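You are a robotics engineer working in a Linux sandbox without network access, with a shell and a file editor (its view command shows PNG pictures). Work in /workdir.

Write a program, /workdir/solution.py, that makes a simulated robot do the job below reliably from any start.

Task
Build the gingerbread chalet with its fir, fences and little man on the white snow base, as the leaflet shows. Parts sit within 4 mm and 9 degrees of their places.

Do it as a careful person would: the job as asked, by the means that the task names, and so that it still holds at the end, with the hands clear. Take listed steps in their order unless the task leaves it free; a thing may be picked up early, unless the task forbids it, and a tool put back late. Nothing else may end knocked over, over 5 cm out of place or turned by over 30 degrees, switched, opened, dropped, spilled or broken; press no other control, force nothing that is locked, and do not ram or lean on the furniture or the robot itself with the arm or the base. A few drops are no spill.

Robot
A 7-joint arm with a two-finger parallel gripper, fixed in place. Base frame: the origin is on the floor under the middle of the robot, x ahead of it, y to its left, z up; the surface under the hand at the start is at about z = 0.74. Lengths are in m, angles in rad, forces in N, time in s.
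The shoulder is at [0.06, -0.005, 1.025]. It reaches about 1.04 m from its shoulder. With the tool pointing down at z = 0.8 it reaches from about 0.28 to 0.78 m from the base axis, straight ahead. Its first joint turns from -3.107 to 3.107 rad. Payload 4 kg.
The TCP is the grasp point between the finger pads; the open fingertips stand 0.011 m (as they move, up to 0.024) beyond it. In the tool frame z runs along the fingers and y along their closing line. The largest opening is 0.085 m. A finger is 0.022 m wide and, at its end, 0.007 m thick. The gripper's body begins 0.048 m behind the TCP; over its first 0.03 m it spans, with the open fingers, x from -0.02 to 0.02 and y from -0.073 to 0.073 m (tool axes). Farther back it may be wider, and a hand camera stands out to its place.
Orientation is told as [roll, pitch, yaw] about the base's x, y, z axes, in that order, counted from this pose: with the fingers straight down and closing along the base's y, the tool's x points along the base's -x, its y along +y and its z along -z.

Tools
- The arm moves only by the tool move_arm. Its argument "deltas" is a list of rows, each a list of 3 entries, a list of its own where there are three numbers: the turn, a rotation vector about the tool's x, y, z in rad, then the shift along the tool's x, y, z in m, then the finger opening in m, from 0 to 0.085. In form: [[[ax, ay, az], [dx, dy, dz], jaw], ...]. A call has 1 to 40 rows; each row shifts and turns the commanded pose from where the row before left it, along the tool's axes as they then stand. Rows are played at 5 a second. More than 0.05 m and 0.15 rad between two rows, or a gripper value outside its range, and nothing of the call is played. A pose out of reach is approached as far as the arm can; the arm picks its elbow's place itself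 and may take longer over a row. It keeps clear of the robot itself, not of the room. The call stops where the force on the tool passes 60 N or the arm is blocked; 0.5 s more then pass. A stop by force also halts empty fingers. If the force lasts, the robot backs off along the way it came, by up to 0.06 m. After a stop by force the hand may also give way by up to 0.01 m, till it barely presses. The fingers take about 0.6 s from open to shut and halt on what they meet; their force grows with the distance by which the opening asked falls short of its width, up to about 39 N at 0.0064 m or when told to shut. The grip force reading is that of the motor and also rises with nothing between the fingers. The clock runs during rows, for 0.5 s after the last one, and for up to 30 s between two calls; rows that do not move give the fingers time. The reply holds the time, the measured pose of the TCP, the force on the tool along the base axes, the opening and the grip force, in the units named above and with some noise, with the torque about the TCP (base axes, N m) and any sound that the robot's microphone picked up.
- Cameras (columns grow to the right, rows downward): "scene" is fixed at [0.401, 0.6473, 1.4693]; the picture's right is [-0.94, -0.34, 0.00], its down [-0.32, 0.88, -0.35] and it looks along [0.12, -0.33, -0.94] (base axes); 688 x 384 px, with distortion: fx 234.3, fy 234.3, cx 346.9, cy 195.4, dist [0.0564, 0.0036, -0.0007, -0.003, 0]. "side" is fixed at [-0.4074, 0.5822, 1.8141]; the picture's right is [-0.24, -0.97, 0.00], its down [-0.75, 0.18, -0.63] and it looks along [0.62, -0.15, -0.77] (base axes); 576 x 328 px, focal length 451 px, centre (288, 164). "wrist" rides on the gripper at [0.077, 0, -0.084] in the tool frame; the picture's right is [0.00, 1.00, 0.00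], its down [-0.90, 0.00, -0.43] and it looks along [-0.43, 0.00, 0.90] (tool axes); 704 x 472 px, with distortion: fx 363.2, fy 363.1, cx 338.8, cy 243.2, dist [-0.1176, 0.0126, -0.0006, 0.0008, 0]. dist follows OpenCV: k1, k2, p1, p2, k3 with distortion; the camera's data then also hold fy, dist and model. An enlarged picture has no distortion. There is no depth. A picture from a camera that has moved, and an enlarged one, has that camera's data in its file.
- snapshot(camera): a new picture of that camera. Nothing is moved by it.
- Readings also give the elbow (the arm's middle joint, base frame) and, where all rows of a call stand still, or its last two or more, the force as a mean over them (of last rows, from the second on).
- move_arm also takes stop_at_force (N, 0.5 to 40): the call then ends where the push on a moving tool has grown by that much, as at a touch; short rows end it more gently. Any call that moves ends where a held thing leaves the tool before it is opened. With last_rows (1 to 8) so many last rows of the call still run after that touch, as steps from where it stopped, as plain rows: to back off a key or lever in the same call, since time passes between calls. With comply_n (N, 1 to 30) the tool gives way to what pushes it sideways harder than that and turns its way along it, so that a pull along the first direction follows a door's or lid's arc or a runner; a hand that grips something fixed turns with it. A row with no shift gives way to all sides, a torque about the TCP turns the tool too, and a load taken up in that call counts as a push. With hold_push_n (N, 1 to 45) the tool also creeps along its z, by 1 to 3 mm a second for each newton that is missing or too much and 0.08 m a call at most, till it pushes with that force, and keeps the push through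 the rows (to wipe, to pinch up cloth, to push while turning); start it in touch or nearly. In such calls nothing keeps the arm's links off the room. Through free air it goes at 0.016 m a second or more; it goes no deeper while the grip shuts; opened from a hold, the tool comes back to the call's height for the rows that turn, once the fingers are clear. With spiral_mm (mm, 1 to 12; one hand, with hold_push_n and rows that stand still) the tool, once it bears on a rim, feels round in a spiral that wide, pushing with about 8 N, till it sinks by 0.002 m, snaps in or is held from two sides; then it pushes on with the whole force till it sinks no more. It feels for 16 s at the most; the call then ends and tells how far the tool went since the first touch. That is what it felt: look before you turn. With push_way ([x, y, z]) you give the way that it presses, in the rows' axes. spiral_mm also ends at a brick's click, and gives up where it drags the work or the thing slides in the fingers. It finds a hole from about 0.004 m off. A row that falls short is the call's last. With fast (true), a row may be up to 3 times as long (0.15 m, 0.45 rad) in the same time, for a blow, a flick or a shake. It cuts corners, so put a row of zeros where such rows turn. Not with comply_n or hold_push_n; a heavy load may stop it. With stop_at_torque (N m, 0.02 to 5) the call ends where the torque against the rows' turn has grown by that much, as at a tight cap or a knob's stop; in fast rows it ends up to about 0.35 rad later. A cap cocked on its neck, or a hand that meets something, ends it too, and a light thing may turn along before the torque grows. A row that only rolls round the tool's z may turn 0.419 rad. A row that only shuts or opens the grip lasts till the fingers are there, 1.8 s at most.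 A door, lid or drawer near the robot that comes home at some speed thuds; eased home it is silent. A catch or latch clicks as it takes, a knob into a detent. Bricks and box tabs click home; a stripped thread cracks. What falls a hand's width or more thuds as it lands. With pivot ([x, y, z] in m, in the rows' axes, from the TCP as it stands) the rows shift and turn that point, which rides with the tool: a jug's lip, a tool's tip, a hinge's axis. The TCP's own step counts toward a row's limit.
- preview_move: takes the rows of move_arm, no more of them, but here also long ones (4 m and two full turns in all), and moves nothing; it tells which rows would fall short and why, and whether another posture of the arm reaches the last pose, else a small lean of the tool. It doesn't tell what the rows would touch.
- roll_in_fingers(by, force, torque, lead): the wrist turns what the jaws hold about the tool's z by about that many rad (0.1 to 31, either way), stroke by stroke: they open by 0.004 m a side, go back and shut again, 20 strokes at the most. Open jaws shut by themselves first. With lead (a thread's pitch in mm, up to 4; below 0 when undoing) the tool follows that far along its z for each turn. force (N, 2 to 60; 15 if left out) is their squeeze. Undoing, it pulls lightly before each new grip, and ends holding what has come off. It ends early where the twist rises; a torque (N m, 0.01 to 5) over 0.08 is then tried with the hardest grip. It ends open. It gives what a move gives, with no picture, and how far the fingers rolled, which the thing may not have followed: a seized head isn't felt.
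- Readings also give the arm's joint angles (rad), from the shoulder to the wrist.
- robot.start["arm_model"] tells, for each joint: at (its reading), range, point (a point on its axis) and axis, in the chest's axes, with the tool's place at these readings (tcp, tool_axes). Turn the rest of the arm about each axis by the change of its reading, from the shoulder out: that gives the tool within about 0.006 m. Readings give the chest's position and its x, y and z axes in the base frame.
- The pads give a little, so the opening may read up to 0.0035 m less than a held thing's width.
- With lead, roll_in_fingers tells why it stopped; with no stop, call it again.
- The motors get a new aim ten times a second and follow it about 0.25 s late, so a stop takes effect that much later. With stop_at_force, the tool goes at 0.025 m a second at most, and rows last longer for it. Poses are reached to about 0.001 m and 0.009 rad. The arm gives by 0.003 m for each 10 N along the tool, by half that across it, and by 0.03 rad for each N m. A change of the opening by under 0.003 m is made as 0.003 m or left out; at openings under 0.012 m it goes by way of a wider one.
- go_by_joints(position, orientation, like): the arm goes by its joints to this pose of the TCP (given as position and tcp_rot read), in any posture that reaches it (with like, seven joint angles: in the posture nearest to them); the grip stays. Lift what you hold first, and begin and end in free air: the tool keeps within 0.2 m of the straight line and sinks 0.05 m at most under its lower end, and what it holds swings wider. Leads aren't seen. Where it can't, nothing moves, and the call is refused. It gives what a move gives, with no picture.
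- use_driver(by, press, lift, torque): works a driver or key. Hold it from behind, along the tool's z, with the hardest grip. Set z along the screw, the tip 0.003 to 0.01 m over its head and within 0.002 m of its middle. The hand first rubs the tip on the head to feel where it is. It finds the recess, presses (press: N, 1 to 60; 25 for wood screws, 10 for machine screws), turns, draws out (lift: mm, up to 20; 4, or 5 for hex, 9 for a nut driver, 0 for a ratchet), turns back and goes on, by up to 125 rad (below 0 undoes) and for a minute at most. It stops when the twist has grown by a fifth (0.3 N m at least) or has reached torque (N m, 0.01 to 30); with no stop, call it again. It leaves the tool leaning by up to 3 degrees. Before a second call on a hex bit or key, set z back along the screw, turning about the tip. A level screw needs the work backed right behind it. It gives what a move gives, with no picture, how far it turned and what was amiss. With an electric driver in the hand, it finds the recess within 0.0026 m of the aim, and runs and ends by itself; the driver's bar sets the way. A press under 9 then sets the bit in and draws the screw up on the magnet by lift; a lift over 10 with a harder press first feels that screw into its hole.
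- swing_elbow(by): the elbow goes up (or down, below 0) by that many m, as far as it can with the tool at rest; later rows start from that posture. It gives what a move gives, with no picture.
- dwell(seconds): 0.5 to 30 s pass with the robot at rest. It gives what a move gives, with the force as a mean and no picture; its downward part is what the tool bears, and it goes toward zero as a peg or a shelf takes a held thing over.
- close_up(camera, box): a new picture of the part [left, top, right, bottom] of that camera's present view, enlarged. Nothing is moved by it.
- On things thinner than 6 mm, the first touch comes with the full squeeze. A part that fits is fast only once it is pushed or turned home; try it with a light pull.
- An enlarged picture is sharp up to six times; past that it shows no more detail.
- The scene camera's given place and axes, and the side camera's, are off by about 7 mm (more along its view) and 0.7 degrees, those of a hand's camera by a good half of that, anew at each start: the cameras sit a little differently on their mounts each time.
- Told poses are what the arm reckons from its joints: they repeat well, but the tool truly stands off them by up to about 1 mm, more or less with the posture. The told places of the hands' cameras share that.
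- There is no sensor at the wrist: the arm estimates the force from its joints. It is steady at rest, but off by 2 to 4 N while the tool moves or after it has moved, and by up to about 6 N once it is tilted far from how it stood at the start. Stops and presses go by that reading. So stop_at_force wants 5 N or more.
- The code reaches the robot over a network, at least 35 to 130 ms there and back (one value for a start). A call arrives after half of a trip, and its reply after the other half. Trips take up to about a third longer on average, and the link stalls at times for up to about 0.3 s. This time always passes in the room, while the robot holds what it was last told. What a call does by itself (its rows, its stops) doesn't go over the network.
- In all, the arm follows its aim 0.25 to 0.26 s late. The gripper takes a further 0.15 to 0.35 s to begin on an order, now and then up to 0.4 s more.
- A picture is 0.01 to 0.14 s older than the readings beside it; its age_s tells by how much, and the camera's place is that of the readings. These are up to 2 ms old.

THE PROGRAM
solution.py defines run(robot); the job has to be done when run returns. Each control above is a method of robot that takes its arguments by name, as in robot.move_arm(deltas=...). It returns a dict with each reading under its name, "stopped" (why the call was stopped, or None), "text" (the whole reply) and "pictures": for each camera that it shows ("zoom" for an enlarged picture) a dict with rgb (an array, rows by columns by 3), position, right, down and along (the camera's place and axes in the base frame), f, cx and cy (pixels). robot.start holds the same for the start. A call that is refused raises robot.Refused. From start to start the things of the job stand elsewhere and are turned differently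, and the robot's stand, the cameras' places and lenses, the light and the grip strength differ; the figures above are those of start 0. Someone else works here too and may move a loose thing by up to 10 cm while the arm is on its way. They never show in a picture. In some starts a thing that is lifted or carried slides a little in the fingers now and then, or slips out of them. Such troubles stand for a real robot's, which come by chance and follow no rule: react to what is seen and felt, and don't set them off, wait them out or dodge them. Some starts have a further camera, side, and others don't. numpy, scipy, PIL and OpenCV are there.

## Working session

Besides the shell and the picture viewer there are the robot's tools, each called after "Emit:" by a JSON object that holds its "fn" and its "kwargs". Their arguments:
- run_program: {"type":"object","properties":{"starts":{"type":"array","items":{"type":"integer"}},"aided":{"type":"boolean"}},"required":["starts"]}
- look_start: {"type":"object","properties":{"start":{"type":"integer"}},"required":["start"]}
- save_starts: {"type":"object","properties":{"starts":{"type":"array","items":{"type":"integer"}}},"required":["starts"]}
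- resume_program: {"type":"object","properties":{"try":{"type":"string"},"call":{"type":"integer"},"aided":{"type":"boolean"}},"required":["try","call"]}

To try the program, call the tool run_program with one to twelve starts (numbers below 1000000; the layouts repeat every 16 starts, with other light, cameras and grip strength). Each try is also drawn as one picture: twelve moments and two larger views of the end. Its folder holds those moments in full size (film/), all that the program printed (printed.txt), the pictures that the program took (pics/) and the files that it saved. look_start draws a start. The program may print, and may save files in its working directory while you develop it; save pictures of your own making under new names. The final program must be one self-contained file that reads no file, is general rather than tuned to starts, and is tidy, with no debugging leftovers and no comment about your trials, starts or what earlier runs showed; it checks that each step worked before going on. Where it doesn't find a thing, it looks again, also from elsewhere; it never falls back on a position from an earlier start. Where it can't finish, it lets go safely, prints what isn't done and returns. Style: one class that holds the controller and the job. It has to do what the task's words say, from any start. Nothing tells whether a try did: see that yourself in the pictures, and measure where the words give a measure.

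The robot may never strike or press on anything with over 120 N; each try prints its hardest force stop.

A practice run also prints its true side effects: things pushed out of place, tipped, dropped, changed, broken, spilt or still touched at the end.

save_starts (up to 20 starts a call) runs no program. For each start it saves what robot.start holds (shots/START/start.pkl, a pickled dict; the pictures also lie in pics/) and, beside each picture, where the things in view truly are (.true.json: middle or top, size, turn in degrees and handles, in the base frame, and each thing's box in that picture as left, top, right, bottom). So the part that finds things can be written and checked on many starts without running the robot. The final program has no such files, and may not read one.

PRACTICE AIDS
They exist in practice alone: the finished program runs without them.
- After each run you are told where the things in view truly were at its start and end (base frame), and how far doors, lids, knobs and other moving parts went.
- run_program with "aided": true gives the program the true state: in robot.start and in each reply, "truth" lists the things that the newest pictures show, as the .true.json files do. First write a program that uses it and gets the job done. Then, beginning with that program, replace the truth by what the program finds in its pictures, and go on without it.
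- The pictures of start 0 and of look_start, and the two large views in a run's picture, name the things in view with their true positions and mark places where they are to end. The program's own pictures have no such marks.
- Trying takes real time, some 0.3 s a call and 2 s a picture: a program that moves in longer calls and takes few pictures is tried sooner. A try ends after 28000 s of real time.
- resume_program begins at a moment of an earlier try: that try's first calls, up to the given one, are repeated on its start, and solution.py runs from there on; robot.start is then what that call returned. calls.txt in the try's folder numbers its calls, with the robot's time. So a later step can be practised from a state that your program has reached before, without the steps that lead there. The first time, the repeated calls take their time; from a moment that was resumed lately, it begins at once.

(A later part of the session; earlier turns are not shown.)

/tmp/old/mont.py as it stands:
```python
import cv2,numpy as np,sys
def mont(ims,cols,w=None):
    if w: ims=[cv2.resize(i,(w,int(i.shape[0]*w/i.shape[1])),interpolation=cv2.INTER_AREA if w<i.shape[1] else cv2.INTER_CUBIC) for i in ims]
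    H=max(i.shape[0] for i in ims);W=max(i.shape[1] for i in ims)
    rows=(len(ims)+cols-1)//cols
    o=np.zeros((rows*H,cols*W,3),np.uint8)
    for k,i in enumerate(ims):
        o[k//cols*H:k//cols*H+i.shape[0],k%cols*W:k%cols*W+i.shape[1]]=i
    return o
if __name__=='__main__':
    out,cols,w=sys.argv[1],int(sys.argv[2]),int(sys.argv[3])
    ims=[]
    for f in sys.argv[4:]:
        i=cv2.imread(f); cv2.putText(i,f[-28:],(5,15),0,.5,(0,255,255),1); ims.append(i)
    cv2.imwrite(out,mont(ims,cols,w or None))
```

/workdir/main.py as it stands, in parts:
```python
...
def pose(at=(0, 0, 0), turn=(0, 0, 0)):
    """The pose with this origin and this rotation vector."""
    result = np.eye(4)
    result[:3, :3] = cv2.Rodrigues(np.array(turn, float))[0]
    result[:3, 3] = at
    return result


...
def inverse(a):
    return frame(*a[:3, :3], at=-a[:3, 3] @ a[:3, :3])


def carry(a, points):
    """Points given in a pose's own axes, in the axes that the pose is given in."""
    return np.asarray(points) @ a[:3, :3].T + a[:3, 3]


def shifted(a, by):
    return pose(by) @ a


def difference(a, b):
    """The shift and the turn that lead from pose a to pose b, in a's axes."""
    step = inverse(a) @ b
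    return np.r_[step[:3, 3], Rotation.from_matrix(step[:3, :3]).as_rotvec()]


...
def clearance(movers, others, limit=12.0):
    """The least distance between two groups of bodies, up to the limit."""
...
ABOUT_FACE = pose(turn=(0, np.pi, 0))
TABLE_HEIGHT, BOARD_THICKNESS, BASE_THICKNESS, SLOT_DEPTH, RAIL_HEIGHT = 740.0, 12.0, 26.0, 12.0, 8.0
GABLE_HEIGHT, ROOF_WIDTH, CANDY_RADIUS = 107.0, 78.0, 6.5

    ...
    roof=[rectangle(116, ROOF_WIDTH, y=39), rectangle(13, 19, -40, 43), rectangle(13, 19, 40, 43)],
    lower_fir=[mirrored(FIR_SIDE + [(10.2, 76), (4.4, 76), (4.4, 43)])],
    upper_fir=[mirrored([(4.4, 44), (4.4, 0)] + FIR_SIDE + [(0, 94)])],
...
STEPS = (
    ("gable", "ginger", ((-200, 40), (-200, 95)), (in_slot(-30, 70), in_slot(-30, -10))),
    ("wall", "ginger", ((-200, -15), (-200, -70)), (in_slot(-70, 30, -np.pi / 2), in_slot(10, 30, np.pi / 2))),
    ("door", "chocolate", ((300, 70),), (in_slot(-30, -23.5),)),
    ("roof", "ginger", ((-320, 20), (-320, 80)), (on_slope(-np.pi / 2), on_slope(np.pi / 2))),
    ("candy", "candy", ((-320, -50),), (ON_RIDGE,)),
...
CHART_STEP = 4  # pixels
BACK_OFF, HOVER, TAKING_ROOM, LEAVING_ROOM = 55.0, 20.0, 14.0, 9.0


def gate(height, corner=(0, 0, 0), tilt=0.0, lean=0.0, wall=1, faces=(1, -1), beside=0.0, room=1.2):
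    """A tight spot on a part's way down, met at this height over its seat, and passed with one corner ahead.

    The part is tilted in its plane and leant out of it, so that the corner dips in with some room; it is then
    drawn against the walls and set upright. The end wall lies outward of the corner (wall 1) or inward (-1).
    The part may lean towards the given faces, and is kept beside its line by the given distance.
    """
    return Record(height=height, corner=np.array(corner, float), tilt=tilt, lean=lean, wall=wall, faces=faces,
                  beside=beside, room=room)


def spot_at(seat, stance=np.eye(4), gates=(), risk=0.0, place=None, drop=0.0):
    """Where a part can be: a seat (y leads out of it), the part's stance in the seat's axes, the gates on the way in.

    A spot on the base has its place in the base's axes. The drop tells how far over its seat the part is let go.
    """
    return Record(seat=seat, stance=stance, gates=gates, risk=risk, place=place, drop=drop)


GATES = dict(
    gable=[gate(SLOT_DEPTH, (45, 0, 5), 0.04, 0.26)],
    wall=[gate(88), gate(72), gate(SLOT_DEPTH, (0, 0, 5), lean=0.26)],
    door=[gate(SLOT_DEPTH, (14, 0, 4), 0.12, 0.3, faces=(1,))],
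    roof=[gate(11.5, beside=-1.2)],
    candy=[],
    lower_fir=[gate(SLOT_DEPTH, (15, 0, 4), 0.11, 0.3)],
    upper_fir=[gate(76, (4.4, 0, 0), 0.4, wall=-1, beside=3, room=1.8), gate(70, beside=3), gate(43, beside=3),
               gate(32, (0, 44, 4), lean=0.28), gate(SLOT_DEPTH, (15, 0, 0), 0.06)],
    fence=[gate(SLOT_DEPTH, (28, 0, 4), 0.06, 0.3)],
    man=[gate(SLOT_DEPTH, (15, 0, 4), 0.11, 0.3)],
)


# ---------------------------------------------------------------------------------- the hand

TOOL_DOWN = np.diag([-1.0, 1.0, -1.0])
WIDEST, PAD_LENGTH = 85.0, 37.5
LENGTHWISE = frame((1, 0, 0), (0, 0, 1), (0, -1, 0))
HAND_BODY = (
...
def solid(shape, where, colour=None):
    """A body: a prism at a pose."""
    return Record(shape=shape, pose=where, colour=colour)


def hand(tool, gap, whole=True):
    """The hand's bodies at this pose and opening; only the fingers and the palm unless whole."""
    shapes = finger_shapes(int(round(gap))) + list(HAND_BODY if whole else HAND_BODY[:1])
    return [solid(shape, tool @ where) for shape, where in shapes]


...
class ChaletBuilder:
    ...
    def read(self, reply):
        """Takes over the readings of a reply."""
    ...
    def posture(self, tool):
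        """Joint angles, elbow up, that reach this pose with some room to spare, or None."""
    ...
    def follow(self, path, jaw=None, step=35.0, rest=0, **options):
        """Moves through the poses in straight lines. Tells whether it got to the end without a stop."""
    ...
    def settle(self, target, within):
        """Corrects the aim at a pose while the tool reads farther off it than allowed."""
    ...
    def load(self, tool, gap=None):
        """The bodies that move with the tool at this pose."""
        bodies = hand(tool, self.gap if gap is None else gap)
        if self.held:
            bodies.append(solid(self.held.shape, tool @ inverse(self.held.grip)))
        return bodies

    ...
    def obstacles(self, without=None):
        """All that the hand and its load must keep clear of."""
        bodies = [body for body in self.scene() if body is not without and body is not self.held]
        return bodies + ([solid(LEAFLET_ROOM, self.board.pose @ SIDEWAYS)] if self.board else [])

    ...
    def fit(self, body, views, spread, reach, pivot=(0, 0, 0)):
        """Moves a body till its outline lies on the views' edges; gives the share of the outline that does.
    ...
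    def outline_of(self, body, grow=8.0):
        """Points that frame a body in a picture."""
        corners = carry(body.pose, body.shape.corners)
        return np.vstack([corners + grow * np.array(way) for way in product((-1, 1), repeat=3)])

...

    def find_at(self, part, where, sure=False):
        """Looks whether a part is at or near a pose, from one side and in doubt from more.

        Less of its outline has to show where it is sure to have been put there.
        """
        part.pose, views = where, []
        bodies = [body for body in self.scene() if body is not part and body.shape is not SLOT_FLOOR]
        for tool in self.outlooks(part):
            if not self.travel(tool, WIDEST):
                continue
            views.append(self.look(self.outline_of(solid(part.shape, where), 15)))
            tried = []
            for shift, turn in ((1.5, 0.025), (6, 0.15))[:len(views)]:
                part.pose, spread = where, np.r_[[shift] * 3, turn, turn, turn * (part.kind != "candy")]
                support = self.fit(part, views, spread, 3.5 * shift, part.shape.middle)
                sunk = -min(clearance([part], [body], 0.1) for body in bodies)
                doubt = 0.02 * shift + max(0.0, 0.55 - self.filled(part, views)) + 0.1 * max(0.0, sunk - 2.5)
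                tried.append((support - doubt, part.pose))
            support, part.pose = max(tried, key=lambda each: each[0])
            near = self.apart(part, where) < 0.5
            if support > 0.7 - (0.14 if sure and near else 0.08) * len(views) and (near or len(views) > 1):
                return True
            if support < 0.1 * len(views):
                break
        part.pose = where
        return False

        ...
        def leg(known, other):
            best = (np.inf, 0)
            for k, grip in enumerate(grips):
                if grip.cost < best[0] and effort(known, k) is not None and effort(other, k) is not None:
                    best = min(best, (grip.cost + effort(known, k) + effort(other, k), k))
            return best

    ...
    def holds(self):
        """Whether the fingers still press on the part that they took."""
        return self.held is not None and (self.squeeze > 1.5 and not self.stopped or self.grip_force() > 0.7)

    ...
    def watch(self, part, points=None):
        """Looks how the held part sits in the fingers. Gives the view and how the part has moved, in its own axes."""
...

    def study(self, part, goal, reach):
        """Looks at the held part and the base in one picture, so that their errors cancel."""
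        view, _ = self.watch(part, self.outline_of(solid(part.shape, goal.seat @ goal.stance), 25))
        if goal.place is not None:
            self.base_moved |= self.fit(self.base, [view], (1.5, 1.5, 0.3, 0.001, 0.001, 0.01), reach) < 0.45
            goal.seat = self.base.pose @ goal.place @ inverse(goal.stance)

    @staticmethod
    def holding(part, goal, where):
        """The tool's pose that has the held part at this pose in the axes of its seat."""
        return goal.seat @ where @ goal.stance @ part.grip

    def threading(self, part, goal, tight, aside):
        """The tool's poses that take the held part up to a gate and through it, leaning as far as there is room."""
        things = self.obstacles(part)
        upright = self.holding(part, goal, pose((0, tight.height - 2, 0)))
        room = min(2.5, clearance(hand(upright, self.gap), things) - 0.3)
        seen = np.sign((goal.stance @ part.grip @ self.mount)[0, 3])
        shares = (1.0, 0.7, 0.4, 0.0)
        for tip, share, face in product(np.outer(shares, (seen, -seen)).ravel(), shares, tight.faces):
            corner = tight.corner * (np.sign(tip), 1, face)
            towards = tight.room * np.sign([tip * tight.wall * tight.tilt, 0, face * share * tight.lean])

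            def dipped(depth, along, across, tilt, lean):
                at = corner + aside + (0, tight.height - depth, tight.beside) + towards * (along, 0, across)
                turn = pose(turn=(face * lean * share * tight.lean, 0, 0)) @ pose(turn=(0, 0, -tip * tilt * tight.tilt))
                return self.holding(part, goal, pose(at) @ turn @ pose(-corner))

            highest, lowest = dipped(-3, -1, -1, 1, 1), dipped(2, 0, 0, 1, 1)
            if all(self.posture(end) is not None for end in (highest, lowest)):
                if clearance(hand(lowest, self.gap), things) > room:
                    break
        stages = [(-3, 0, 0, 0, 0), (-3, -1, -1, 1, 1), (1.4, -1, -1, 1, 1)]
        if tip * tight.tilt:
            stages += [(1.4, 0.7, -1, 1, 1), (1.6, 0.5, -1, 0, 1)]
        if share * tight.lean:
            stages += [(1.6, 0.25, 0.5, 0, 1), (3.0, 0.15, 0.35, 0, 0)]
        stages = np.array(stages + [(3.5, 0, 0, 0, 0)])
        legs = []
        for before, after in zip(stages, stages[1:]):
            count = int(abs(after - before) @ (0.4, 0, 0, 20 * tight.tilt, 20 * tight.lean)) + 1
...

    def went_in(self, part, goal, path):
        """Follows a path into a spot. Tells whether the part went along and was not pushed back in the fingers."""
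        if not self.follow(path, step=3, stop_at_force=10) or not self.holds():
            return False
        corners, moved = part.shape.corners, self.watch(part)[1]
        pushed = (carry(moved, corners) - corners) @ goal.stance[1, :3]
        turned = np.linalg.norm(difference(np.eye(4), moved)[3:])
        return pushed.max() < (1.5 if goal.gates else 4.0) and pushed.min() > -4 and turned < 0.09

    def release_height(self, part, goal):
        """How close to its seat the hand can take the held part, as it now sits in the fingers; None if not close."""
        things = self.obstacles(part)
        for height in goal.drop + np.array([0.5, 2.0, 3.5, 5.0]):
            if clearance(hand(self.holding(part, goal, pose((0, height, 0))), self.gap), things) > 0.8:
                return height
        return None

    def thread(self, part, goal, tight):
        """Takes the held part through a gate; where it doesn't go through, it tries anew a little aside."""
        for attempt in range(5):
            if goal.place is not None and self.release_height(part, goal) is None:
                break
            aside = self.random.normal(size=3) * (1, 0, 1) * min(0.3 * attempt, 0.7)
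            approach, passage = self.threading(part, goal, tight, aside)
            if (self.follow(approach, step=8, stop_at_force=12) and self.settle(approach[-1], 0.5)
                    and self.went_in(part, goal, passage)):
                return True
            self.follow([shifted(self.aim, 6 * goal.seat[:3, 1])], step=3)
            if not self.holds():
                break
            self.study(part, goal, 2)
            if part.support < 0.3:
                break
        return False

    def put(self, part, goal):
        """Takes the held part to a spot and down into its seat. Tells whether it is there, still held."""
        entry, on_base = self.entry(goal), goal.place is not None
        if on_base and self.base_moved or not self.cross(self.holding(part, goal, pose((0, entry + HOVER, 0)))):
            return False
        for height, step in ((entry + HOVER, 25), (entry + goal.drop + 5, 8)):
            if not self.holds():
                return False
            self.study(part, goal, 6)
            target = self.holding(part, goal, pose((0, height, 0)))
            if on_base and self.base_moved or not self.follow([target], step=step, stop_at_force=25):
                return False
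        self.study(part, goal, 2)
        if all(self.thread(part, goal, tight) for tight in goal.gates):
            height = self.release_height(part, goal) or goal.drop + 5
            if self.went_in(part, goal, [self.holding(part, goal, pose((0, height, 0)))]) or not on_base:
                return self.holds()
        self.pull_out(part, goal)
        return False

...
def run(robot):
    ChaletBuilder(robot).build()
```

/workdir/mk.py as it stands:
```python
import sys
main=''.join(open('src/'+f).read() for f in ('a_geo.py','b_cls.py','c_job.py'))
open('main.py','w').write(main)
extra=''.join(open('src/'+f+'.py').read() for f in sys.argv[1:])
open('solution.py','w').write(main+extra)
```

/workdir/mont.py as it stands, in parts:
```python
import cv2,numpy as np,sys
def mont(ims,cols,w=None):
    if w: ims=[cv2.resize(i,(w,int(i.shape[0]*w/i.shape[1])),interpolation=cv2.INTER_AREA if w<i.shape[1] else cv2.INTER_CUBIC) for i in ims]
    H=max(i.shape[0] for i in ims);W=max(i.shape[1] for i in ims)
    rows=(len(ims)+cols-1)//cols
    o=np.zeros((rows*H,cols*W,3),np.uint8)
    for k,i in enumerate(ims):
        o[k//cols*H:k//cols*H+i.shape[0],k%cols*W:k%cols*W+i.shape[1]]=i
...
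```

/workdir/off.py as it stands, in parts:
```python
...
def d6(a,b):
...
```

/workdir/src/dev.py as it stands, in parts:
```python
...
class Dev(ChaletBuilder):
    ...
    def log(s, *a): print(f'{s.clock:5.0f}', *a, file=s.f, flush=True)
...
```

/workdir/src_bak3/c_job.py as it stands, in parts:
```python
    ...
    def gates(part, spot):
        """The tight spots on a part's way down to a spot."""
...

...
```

```bash
cd /workdir && cat t37.py; cat off.py | head -40
```

```text
# the lower fir as seen in the views taken while the upper fir is held
from off import *
import re,glob
from multiprocessing import Pool
def go(run):
    on=False; out=[]; lastL=None; gate='s'; seq=[]; res=[]
    for line in open(f'runs/{run}/log.txt'):
        if re.search(r'PUT c\d+ upper_fir True',line): on=True
        if not on: continue
        if 'PUT ->' in line: break
        m=re.search(r'THREAD c\d+ (\S+)',line)
        if m: gate=m[1]
        m=re.search(r'fit(\d+) L\[(\d+)\] (\w+)',line)
        if m and m[2]!=lastL: lastL=m[2]; seq.append((int(m[1]),gate))
        m=re.search(r'watch \[(\S+) ',line)
        if m: seq[-1]+=(m[1],)
        m=re.search(r'went_in \w+ \[(\S+) ',line)
        if m: seq[-1]+=(m[1],)
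    base=None
    for k,(n,gate,*rest) in enumerate(seq[:9]):
        if k==0: continue
        c,b,views,d=load(run,n); v=views[0]; b.pose=v.tool@inverse(b.grip)
        if gate=='s':
            c.fit(c.base,[v],(1.5,1.5,0.3,0.001,0.001,0.01),2)
        low=[p for p in c.parts if p.kind=='lower_fir'][0]; nominal=low.pose=c.base.pose@low.place
        r=c.fit(low,[v],(0.6,0.2,0.6,0.03,0.01,0.01),4)
        seat=min((c.base.pose@pl for pl in (STEPS[6][3][0],STEPS[6][3][0]@ABOUT_FACE)),key=lambda s:np.linalg.norm(difference(s,b.pose)[3:]))
        if (b.grip@c.mount)[0,3]<0: flip=-1
        else: flip=1
        pts=carry(inverse(seat),carry(low.pose,[(0,0,0),(0,76,0)]))[:,0]*flip
        if gate=='s': res.append(f's {pts[0]:.1f}/{pts[1]:.1f}({r:.1f})')
        elif gate in('76','70','32','12.0') and len(rest)==2: res.append(f'g{gate[:2]} {pts[1]:.1f}({r:.1f}) p{float(rest[1])*flip:.1f} d{float(rest[0])*flip:.1f}')
    return run[-2:]+' '+' | '.join(res)
if __name__=='__main__':
    runs=[r[5:] for r in sorted(glob.glob('runs/03[34]_start*'))]
    for r in Pool(2).map(go,runs): print(r)
import pickle,sys,cv2,numpy as np
import main
from main import *
from mont import mont
class R:
    def __init__(s,n=0): s.start=pickle.load(open(f'shots/{n}/start.pkl','rb'))
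def load(run,n):
    d=pickle.load(open(f'runs/{run}/F{n:03d}.pk','rb')); st=d['state']
    c=ChaletBuilder(R()); c.mount=st['mount']; c.balance=st.get('balance',c.balance)
    c.base=solid(BASE,st['base'],'snow')
    if st['board'] is not None:
        c.board=solid(BOARD,st['board'],'board'); c.lay_out()
        for p,(a,b,l,g) in zip(c.parts,st['parts']): p.pose,p.place,p.lost,p.grip=a,b,l,g
    views=[]
    for v in d['views']:
        rgb=cv2.imread(f"runs/{run}/L{v['n']:03d}.png")[:,:,::-1]
        w=c.view_of(dict(rgb=rgb,f=v['focal'],cx=v['centre'][0]+.5,cy=v['centre'][1]+.5),v['pose']); w.rgb=rgb; w.tool=v['tool']; w.gap=v['gap']; w.hand=hand(v['tool'],v['gap'],False); views.append(w)
    body=c.base if d['who']=='base' else c.board if d['who']=='board' else c.parts[d['who']]
    if st.get('held') is not None: c.held=c.parts[st['held']]; n=len(c.held.shape.points); c.held.trim=np.r_[st.get('trim',[]),np.zeros(n)][:n]
    return c,body,views,d
def wire(view,bodies,k=1.5,im=None):
    if im is None: im=cv2.resize(np.ascontiguousarray(view.rgb[:,:,::-1]),None,fx=k,fy=k,interpolation=cv2.INTER_CUBIC)
    for body in bodies:
        s=body.shape
        for loop in s.loops:
            for z,col in ((s.low[2],(255,255,0)),(s.high[2],(0,255,255))):
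                p=(project(view,carry(body.pose,np.c_[loop,np.full(len(loop),z)]))+.5)*k-.5
                cv2.polylines(im,[np.int32(p*16)],True,col,1,cv2.LINE_AA,4)
    return im
def f1(v,n=1): return '['+' '.join(f'{x:.{n}f}' for x in np.ravel(v))+']'
def d6(a,b):
    d=difference(a,b); return f1(d[:3],2)+f1(d[3:]*1000,0)
def overlay(c,body,view,k=1.0):
    im=cv2.resize(np.ascontiguousarray(view.rgb[:,:,::-1]),None,fx=k,fy=k,interpolation=cv2.INTER_CUBIC); e=c.edges(body,view,1.2)
    if e:
        ok=(e.strength[:,abs(np.arange(-60,61)*e.pitch[0,0])<max(.3,e.blur[0,0])].max(1)>.25)
        for (u,v),g in zip((project(view,e.points)+.5)*k-.5,ok): cv2.circle(im,(int(u*16),int(v*16)),20,(0,255,0) if g else (255,0,255),-1,cv2.LINE_AA,4)
    return im
```

```bash
cd /workdir && cp -r src src_bak11 && python3 - <<'EOF'
import re
a=open('src/a_geo.py').read()
old=a[a.index('def gate('):a.index('def spot_at(')]
new='''def gate(height, corner=(0, 0, 0), tilt=0.0, lean=0.0, faces=(1, -1), beside=0.0, room=1.2, depth=6.0):
    """A tight spot on a part's way down, met at this height over its seat and left behind at this depth.

    The part may be tilted in its plane and leant towards the given faces, so that a corner dips in with some room;
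    it is then drawn against the walls and set upright. It is kept beside its line by the given distance.
    """
    return Record(height=height, corner=np.array(corner, float), tilt=tilt, lean=lean, faces=faces, beside=beside,
                  room=room, depth=depth)


'''
a=a.replace(old,new)
a=a.replace('''def spot_at(seat, stance=np.eye(4), gates=(), risk=0.0, place=None, drop=0.0):
    """Where a part can be: a seat (y leads out of it), the part's stance in the seat's axes, the gates on the way in.

    A spot on the base has its place in the base's axes. The drop tells how far over its seat the part is let go.
    """
    return Record(seat=seat, stance=stance, gates=gates, risk=risk, place=place, drop=drop)
''','''def spot_at(seat, stance=np.eye(4), gates=(), risk=0.0, place=None, drop=0.0):
    """Where a part can be: a seat (y leads out of it), the part's stance in the seat's axes, the gates on the way in.

    A spot on the base has its place in the base's axes. The drop tells how far over its seat the part is let go,
    the sway how far the first gate has been seen to stand aside.
    """
    return Record(seat=seat, stance=stance, gates=gates, risk=risk, place=place, drop=drop, sway=0.0)
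''')
old=a[a.index('GATES = dict('):a.index('# ---------------------------------------------------------------------------------- the hand')]
new='''GATES = dict(
    gable=[gate(SLOT_DEPTH, (45, 0, 5), 0.04, 0.26)],
    wall=[gate(88), gate(72), gate(SLOT_DEPTH, (0, 0, 5), lean=0.26)],
    door=[gate(SLOT_DEPTH, (14, 0, 4), 0.16, 0.3, faces=(1,))],
    roof=[gate(11.5, beside=-1.2)],
    candy=[],
    lower_fir=[gate(SLOT_DEPTH, (15, 0, 4), 0.11, 0.3)],
    upper_fir=[gate(FIR_HEIGHT, beside=3, depth=9), gate(43, beside=3), gate(32, depth=7), gate(SLOT_DEPTH)],
    fence=[gate(SLOT_DEPTH, (28, 0, 4), 0.08, 0.3)],
    man=[gate(SLOT_DEPTH, (15, 0, 4), 0.11, 0.3)],
)
# The stages of a corner's way through a gate: its depth, its shift to the end wall and (as a share of the room) to
# the face wall, the shares of tilt and lean. The wall to which the fingers don't give way is sought last.
DIP = [(-3, 0, 0, 0, 0), (-3, -2.2, -1, 1, 1), (1.4, -2.2, -1, 1, 1)]
END_FIRST = [(1.4, 0.85, -1, 1, 1), (1.6, 0.6, -1, 0, 1), (1.6, 0.5, 0.5, 0, 1), (3.0, 0.5, 0.35, 0, 0)]
FACE_FIRST = [(1.6, -2.2, 0.5, 1, 1), (3.0, -2.2, 0.35, 1, 0), (3.0, 0.5, 0.2, 1, 0), (3.5, 0.7, 0, 0, 0)]


'''
a=a.replace(old,new)
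a=a.replace("GABLE_HEIGHT, ROOF_WIDTH, CANDY_RADIUS = 107.0, 78.0, 6.5","GABLE_HEIGHT, FIR_HEIGHT, ROOF_WIDTH, CANDY_RADIUS = 107.0, 76.0, 78.0, 6.5")
a=a.replace("[(10.2, 76), (4.4, 76), (4.4, 43)]","[(10.2, FIR_HEIGHT), (4.4, FIR_HEIGHT), (4.4, 43)]")
open('src/a_geo.py','w').write(a)

c=open('src/c_job.py').read()
old=c[c.index('    def study(self'):c.index('    def release_height(')]
new='''    def study(self, part, goal, reach):
        """Looks at the held part and at what it goes into in one picture, so that their errors cancel."""
        view, _ = self.watch(part, self.outline_of(solid(part.shape, goal.seat @ goal.stance), 25))
        if goal.place is not None:
            self.base_moved |= self.fit(self.base, [view], (1.5, 1.5, 0.3, 0.001, 0.001, 0.01), reach) < 0.45
            goal.seat = self.base.pose @ goal.place @ inverse(goal.stance)
            if part.kind == "upper_fir" and carry(inverse(goal.seat), part.pose[:3, 3])[1] > FIR_HEIGHT:
                goal.sway = carry(inverse(goal.seat), self.fir_top(view))[0]
            if abs(goal.sway) < SLIGHT_SWAY:
                goal.seat = goal.seat @ pose((goal.sway, 0, 0))

    def fir_top(self, view):
        """Where a view shows the top of the lower fir half, which can lean in its slot."""
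        fir = next(part for part in self.parts if part.kind == "lower_fir")
        upright, tried = self.base.pose @ fir.place, []
        for lean, reach in ((0.03, 4), (0.08, 12)):
            fir.pose = upright
            support = self.fit(fir, [view], (0.6, 0.2, 0.6, lean, 0.01, 0.01), reach)
            tried.append((support - 2 * lean, fir.pose))
        fir.pose = upright
        return carry(max(tried + [(0.3, upright)], key=lambda each: each[0])[1], (0, FIR_HEIGHT, 0))

    @staticmethod
    def holding(part, goal, where):
        """The tool's pose that has the held part at this pose in the axes of its seat."""
        return goal.seat @ where @ goal.stance @ part.grip

    def threading(self, part, goal, tight, aside):
        """The tool's poses that take the held part up to a gate and through it, leaning as far as there is room."""
        things, grip = self.obstacles(part), goal.stance @ part.grip
        upright = self.holding(part, goal, pose((0, tight.height - 2, 0)))
        room = min(2.5, clearance(hand(upright, self.gap), things) - 0.3)
        seen, shares = np.sign((grip @ self.mount)[0, 3]), (1.0, 0.7, 0.4, 0.0)
        for tip, share, face in product(np.outer(shares, (seen, -seen)).ravel(), shares, tight.faces):
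            corner = tight.corner * (np.sign(tip), 1, face)
            towards = np.sign([tip * tight.tilt, 0, face * share * tight.lean]) * (1, 0, tight.room)

            def dipped(depth, along, across, tilt, lean):
                at = corner + aside + (0, tight.height - depth, tight.beside) + towards * (along, 0, across)
                turn = pose(turn=(face * lean * share * tight.lean, 0, 0)) @ pose(turn=(0, 0, -tip * tilt * tight.tilt))
                return self.holding(part, goal, pose(at) @ turn @ pose(-corner))

            highest, lowest = dipped(*DIP[1]), dipped(2, 0, 0, 1, 1)
            if all(self.posture(end) is not None for end in (highest, lowest)):
                if clearance(hand(lowest, self.gap), things) > room:
                    break
        by_edges = abs(grip[0, 1]) > 0.5 and abs(tip) == 1
        stages = DIP + (FACE_FIRST if by_edges else END_FIRST) * bool(towards.any()) + [(tight.depth, 0.3, 0, 0, 0)]
        legs = []
        for before, after in zip(np.array(stages), np.array(stages[1:])):
            count = int(abs(after - before) @ (0.4, 0, 0, 20 * tight.tilt, 20 * tight.lean)) + 1
            legs.append([dipped(*stage) for stage in np.linspace(before, after, count + 1)[1:]])
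        legs.append([self.holding(part, goal, pose((0, tight.height - tight.depth, tight.beside)))])
        return [dipped(*DIP[0])] + legs[0], [tool for leg in legs[1:] for tool in leg + leg[-1:]]

    def went_in(self, part, goal, path, slack):
        """Follows a path into a spot. Tells whether the part went along, with no corner held back by the slack."""
        meant = carry(path[-1] @ inverse(part.grip), part.shape.corners)
        if not self.follow(path, step=3, stop_at_force=10) or not self.holds():
            return False
        turned = np.linalg.norm(difference(np.eye(4), self.watch(part)[1])[3:])
        lags = (carry(part.pose, part.shape.corners) - meant) @ goal.seat[:3, 1]
        return lags.max() < slack and lags.min() > -4 and turned < 0.09

'''
c=c.replace(old,new)
c=c.replace('''            approach, passage = self.threading(part, goal, tight, aside)
            if (self.follow(approach, step=8, stop_at_force=12) and self.settle(approach[-1], 0.5)
                    and self.went_in(part, goal, passage)):
                return True
            self.follow([shifted(self.aim, 6 * goal.seat[:3, 1])], step=3)
''','''            aside[0] += goal.sway * (abs(goal.sway) >= SLIGHT_SWAY and tight is goal.gates[0])
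            approach, passage = self.threading(part, goal, tight, aside)
            if (self.follow(approach, step=8, stop_at_force=12) and self.settle(approach[-1], 0.5)
                    and self.went_in(part, goal, passage, 2.6)):
                return True
            self.follow([shifted(self.aim, (tight.depth + 2.5) * goal.seat[:3, 1])], step=3)
''')
c=c.replace("[self.holding(part, goal, pose((0, height, 0)))]) or not on_base","[self.holding(part, goal, pose((0, height, 0)))], 4.0) or not on_base")
open('src/c_job.py','w').write(c)
a=open('src/a_geo.py').read()
a=a.replace("BACK_OFF, HOVER, TAKING_ROOM, LEAVING_ROOM = 55.0, 20.0, 14.0, 9.0","BACK_OFF, HOVER, TAKING_ROOM, LEAVING_ROOM, SLIGHT_SWAY = 55.0, 20.0, 14.0, 9.0, 1.5")
open('src/a_geo.py','w').write(a)
d=open('src/dev.py').read()
old=d[d.index('    def went_in('):d.index('    def find_at(')]
new='''    def went_in(s, part, goal, path, slack):
        meant = carry(path[-1] @ inverse(part.grip), part.shape.corners)
        r = super().went_in(part, goal, path, slack)
        now = inverse(goal.seat) @ s.tool @ inverse(part.grip) @ inverse(goal.stance)
        lags = (carry(s.tool @ inverse(part.grip), part.shape.corners) - meant) @ goal.seat[:3, 1]
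        s.log(' went_in', r, d6(np.eye(4), now), f'lag {lags.min():.1f} {lags.max():.1f}'); return r
    def study(s, part, goal, reach):
        super().study(part, goal, reach)
        if goal.sway: s.log(f' sway {goal.sway:.2f}')
'''
d=d.replace(old,new); open('src/dev.py','w').write(d)
EOF
python3 mk.py dev && awk 'length>120' main.py; python3 -m pyflakes main.py 2>/dev/null
cat > t41.py <<'EOF'
from off import *
import re,glob
from multiprocessing import Pool
def go(run):
    on=False; lastL=None; gate='s'; seq=[]; res=[]
    for line in open(f'runs/{run}/log.txt'):
        if re.search(r'PUT c\d+ upper_fir True',line): on=True
        if 'PUT ->' in line: on=False
        if not on: continue
        m=re.search(r'fit(\d+) L\[(\d+)\] base',line)
        if m: seq.append(int(m[1]))
    for n in seq:
        c,b,views,d=load(run,n); v=views[0]; b=c.held; b.pose=v.tool@inverse(b.grip)
        c.fit(c.base,[v],(1.5,1.5,0.3,0.001,0.001,0.01),d['reach'])
        seat=min((c.base.pose@pl for pl in (STEPS[6][3][0],STEPS[6][3][0]@ABOUT_FACE)),key=lambda s:np.linalg.norm(difference(s,b.pose)[3:]))
        h=carry(inverse(seat),b.pose[:3,3])[1]
        if h<76: continue
        sup=[]; f=c.fit
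        c.fit=lambda *a,**k: (sup.append(f(*a,**k)),sup[-1])[1]
        res.append(f'h{h:.0f} {carry(inverse(seat),c.fir_top(v))[0]:.1f}({sup[0]:.2f},{sup[1]:.2f})')
    return run[-2:]+' '+' | '.join(res)
if __name__=='__main__':
    runs=[r[5:] for r in sorted(glob.glob('runs/03[34]_start*'))]
    for r in Pool(2).map(go,runs): print(r)
EOF
OMP_NUM_THREADS=1 python3 t41.py
```

```text
24 h145 0.6(0.98,0.98) | h95 0.5(0.92,0.92) | h81 0.6(0.93,0.93)
25 h146 -0.5(0.94,0.94) | h95 -0.5(0.97,0.97) | h81 -0.4(0.99,0.99)
26 h146 0.1(0.95,0.95) | h96 0.3(0.93,0.93) | h81 0.4(0.89,0.89)
27 h146 0.8(1.00,1.00) | h96 0.3(0.95,0.95) | h81 0.3(0.93,0.93)
28 h145 0.7(0.97,0.97) | h96 0.7(0.94,0.94) | h80 0.9(0.95,0.95)
29 h147 0.8(0.98,0.98) | h96 0.7(0.98,0.98) | h81 0.7(0.94,0.94)
30 h147 -0.1(0.98,0.96) | h96 -0.3(0.95,0.95) | h80 -0.1(0.94,0.94)
31 h146 0.2(0.97,0.97) | h96 0.1(0.97,0.97) | h81 0.1(0.95,0.95)
32 h146 0.4(1.00,1.00) | h96 0.3(0.96,0.96) | h81 0.5(0.93,0.93) | h146 -0.1(0.94,0.94) | h96 -0.4(0.93,0.93) | h81 -0.4(0.92,0.92)
33 h145 -0.7(0.98,0.98) | h95 -0.9(0.99,0.99) | h80 -0.8(0.99,0.99)
34 h146 0.3(0.94,0.94) | h96 0.6(0.90,0.90) | h81 0.3(0.89,0.89)
35 h145 0.1(0.92,0.92) | h95 0.4(0.97,0.97) | h80 0.3(0.97,0.97) | h80 -6.8(0.87,0.87) | h81 7.8(0.83,0.96) | h78 7.9(0.75,0.93)
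36 h146 0.7(0.99,0.99) | h95 0.6(0.98,0.99) | h81 0.6(0.98,0.98)
37 h146 -0.1(0.98,0.98) | h96 -0.2(0.95,0.95) | h81 -0.1(0.95,0.95)
38 h146 0.4(0.97,0.97) | h96 0.4(0.93,0.93) | h81 0.3(0.92,0.92)
39 h146 -0.5(0.99,0.99) | h96 -0.5(0.95,0.95) | h81 -0.5(0.91,0.91)
40 h145 0.2(0.96,0.96) | h96 0.2(0.93,0.93) | h81 0.1(0.93,0.93)
41 h147 -1.0(0.95,0.95) | h95 -0.8(0.97,0.97) | h80 -0.8(0.98,0.98) | h146 -8.7(0.93,0.97) | h95 -8.4(0.87,0.87) | h81 -8.3(0.94,0.94) | h146 -8.8(0.52,0.92) | h95 -8.8(0.55,0.92) | h81 -8.4(0.92,0.92) | h80 6.4(0.67,0.88)
42 h145 -0.0(0.94,0.94) | h95 -0.0(0.91,0.91) | h81 -0.0(0.90,0.90)
43 h146 -0.2(0.97,0.97) | h96 -0.2(0.96,0.96) | h81 -0.2(0.91,0.91)
44 h146 0.5(0.96,0.96) | h95 0.5(0.95,0.95) | h81 0.6(0.94,0.94)
45 h148 1.2(0.98,0.98) | h95 1.1(0.98,0.98) | h80 1.1(0.98,0.98)
46 h146 -0.1(0.99,0.99) | h96 0.1(0.95,0.95) | h81 -0.0(0.94,0.94)
47 h146 -0.2(0.92,0.92) | h96 -0.2(0.89,0.89) | h81 -0.1(0.90,0.90)
```

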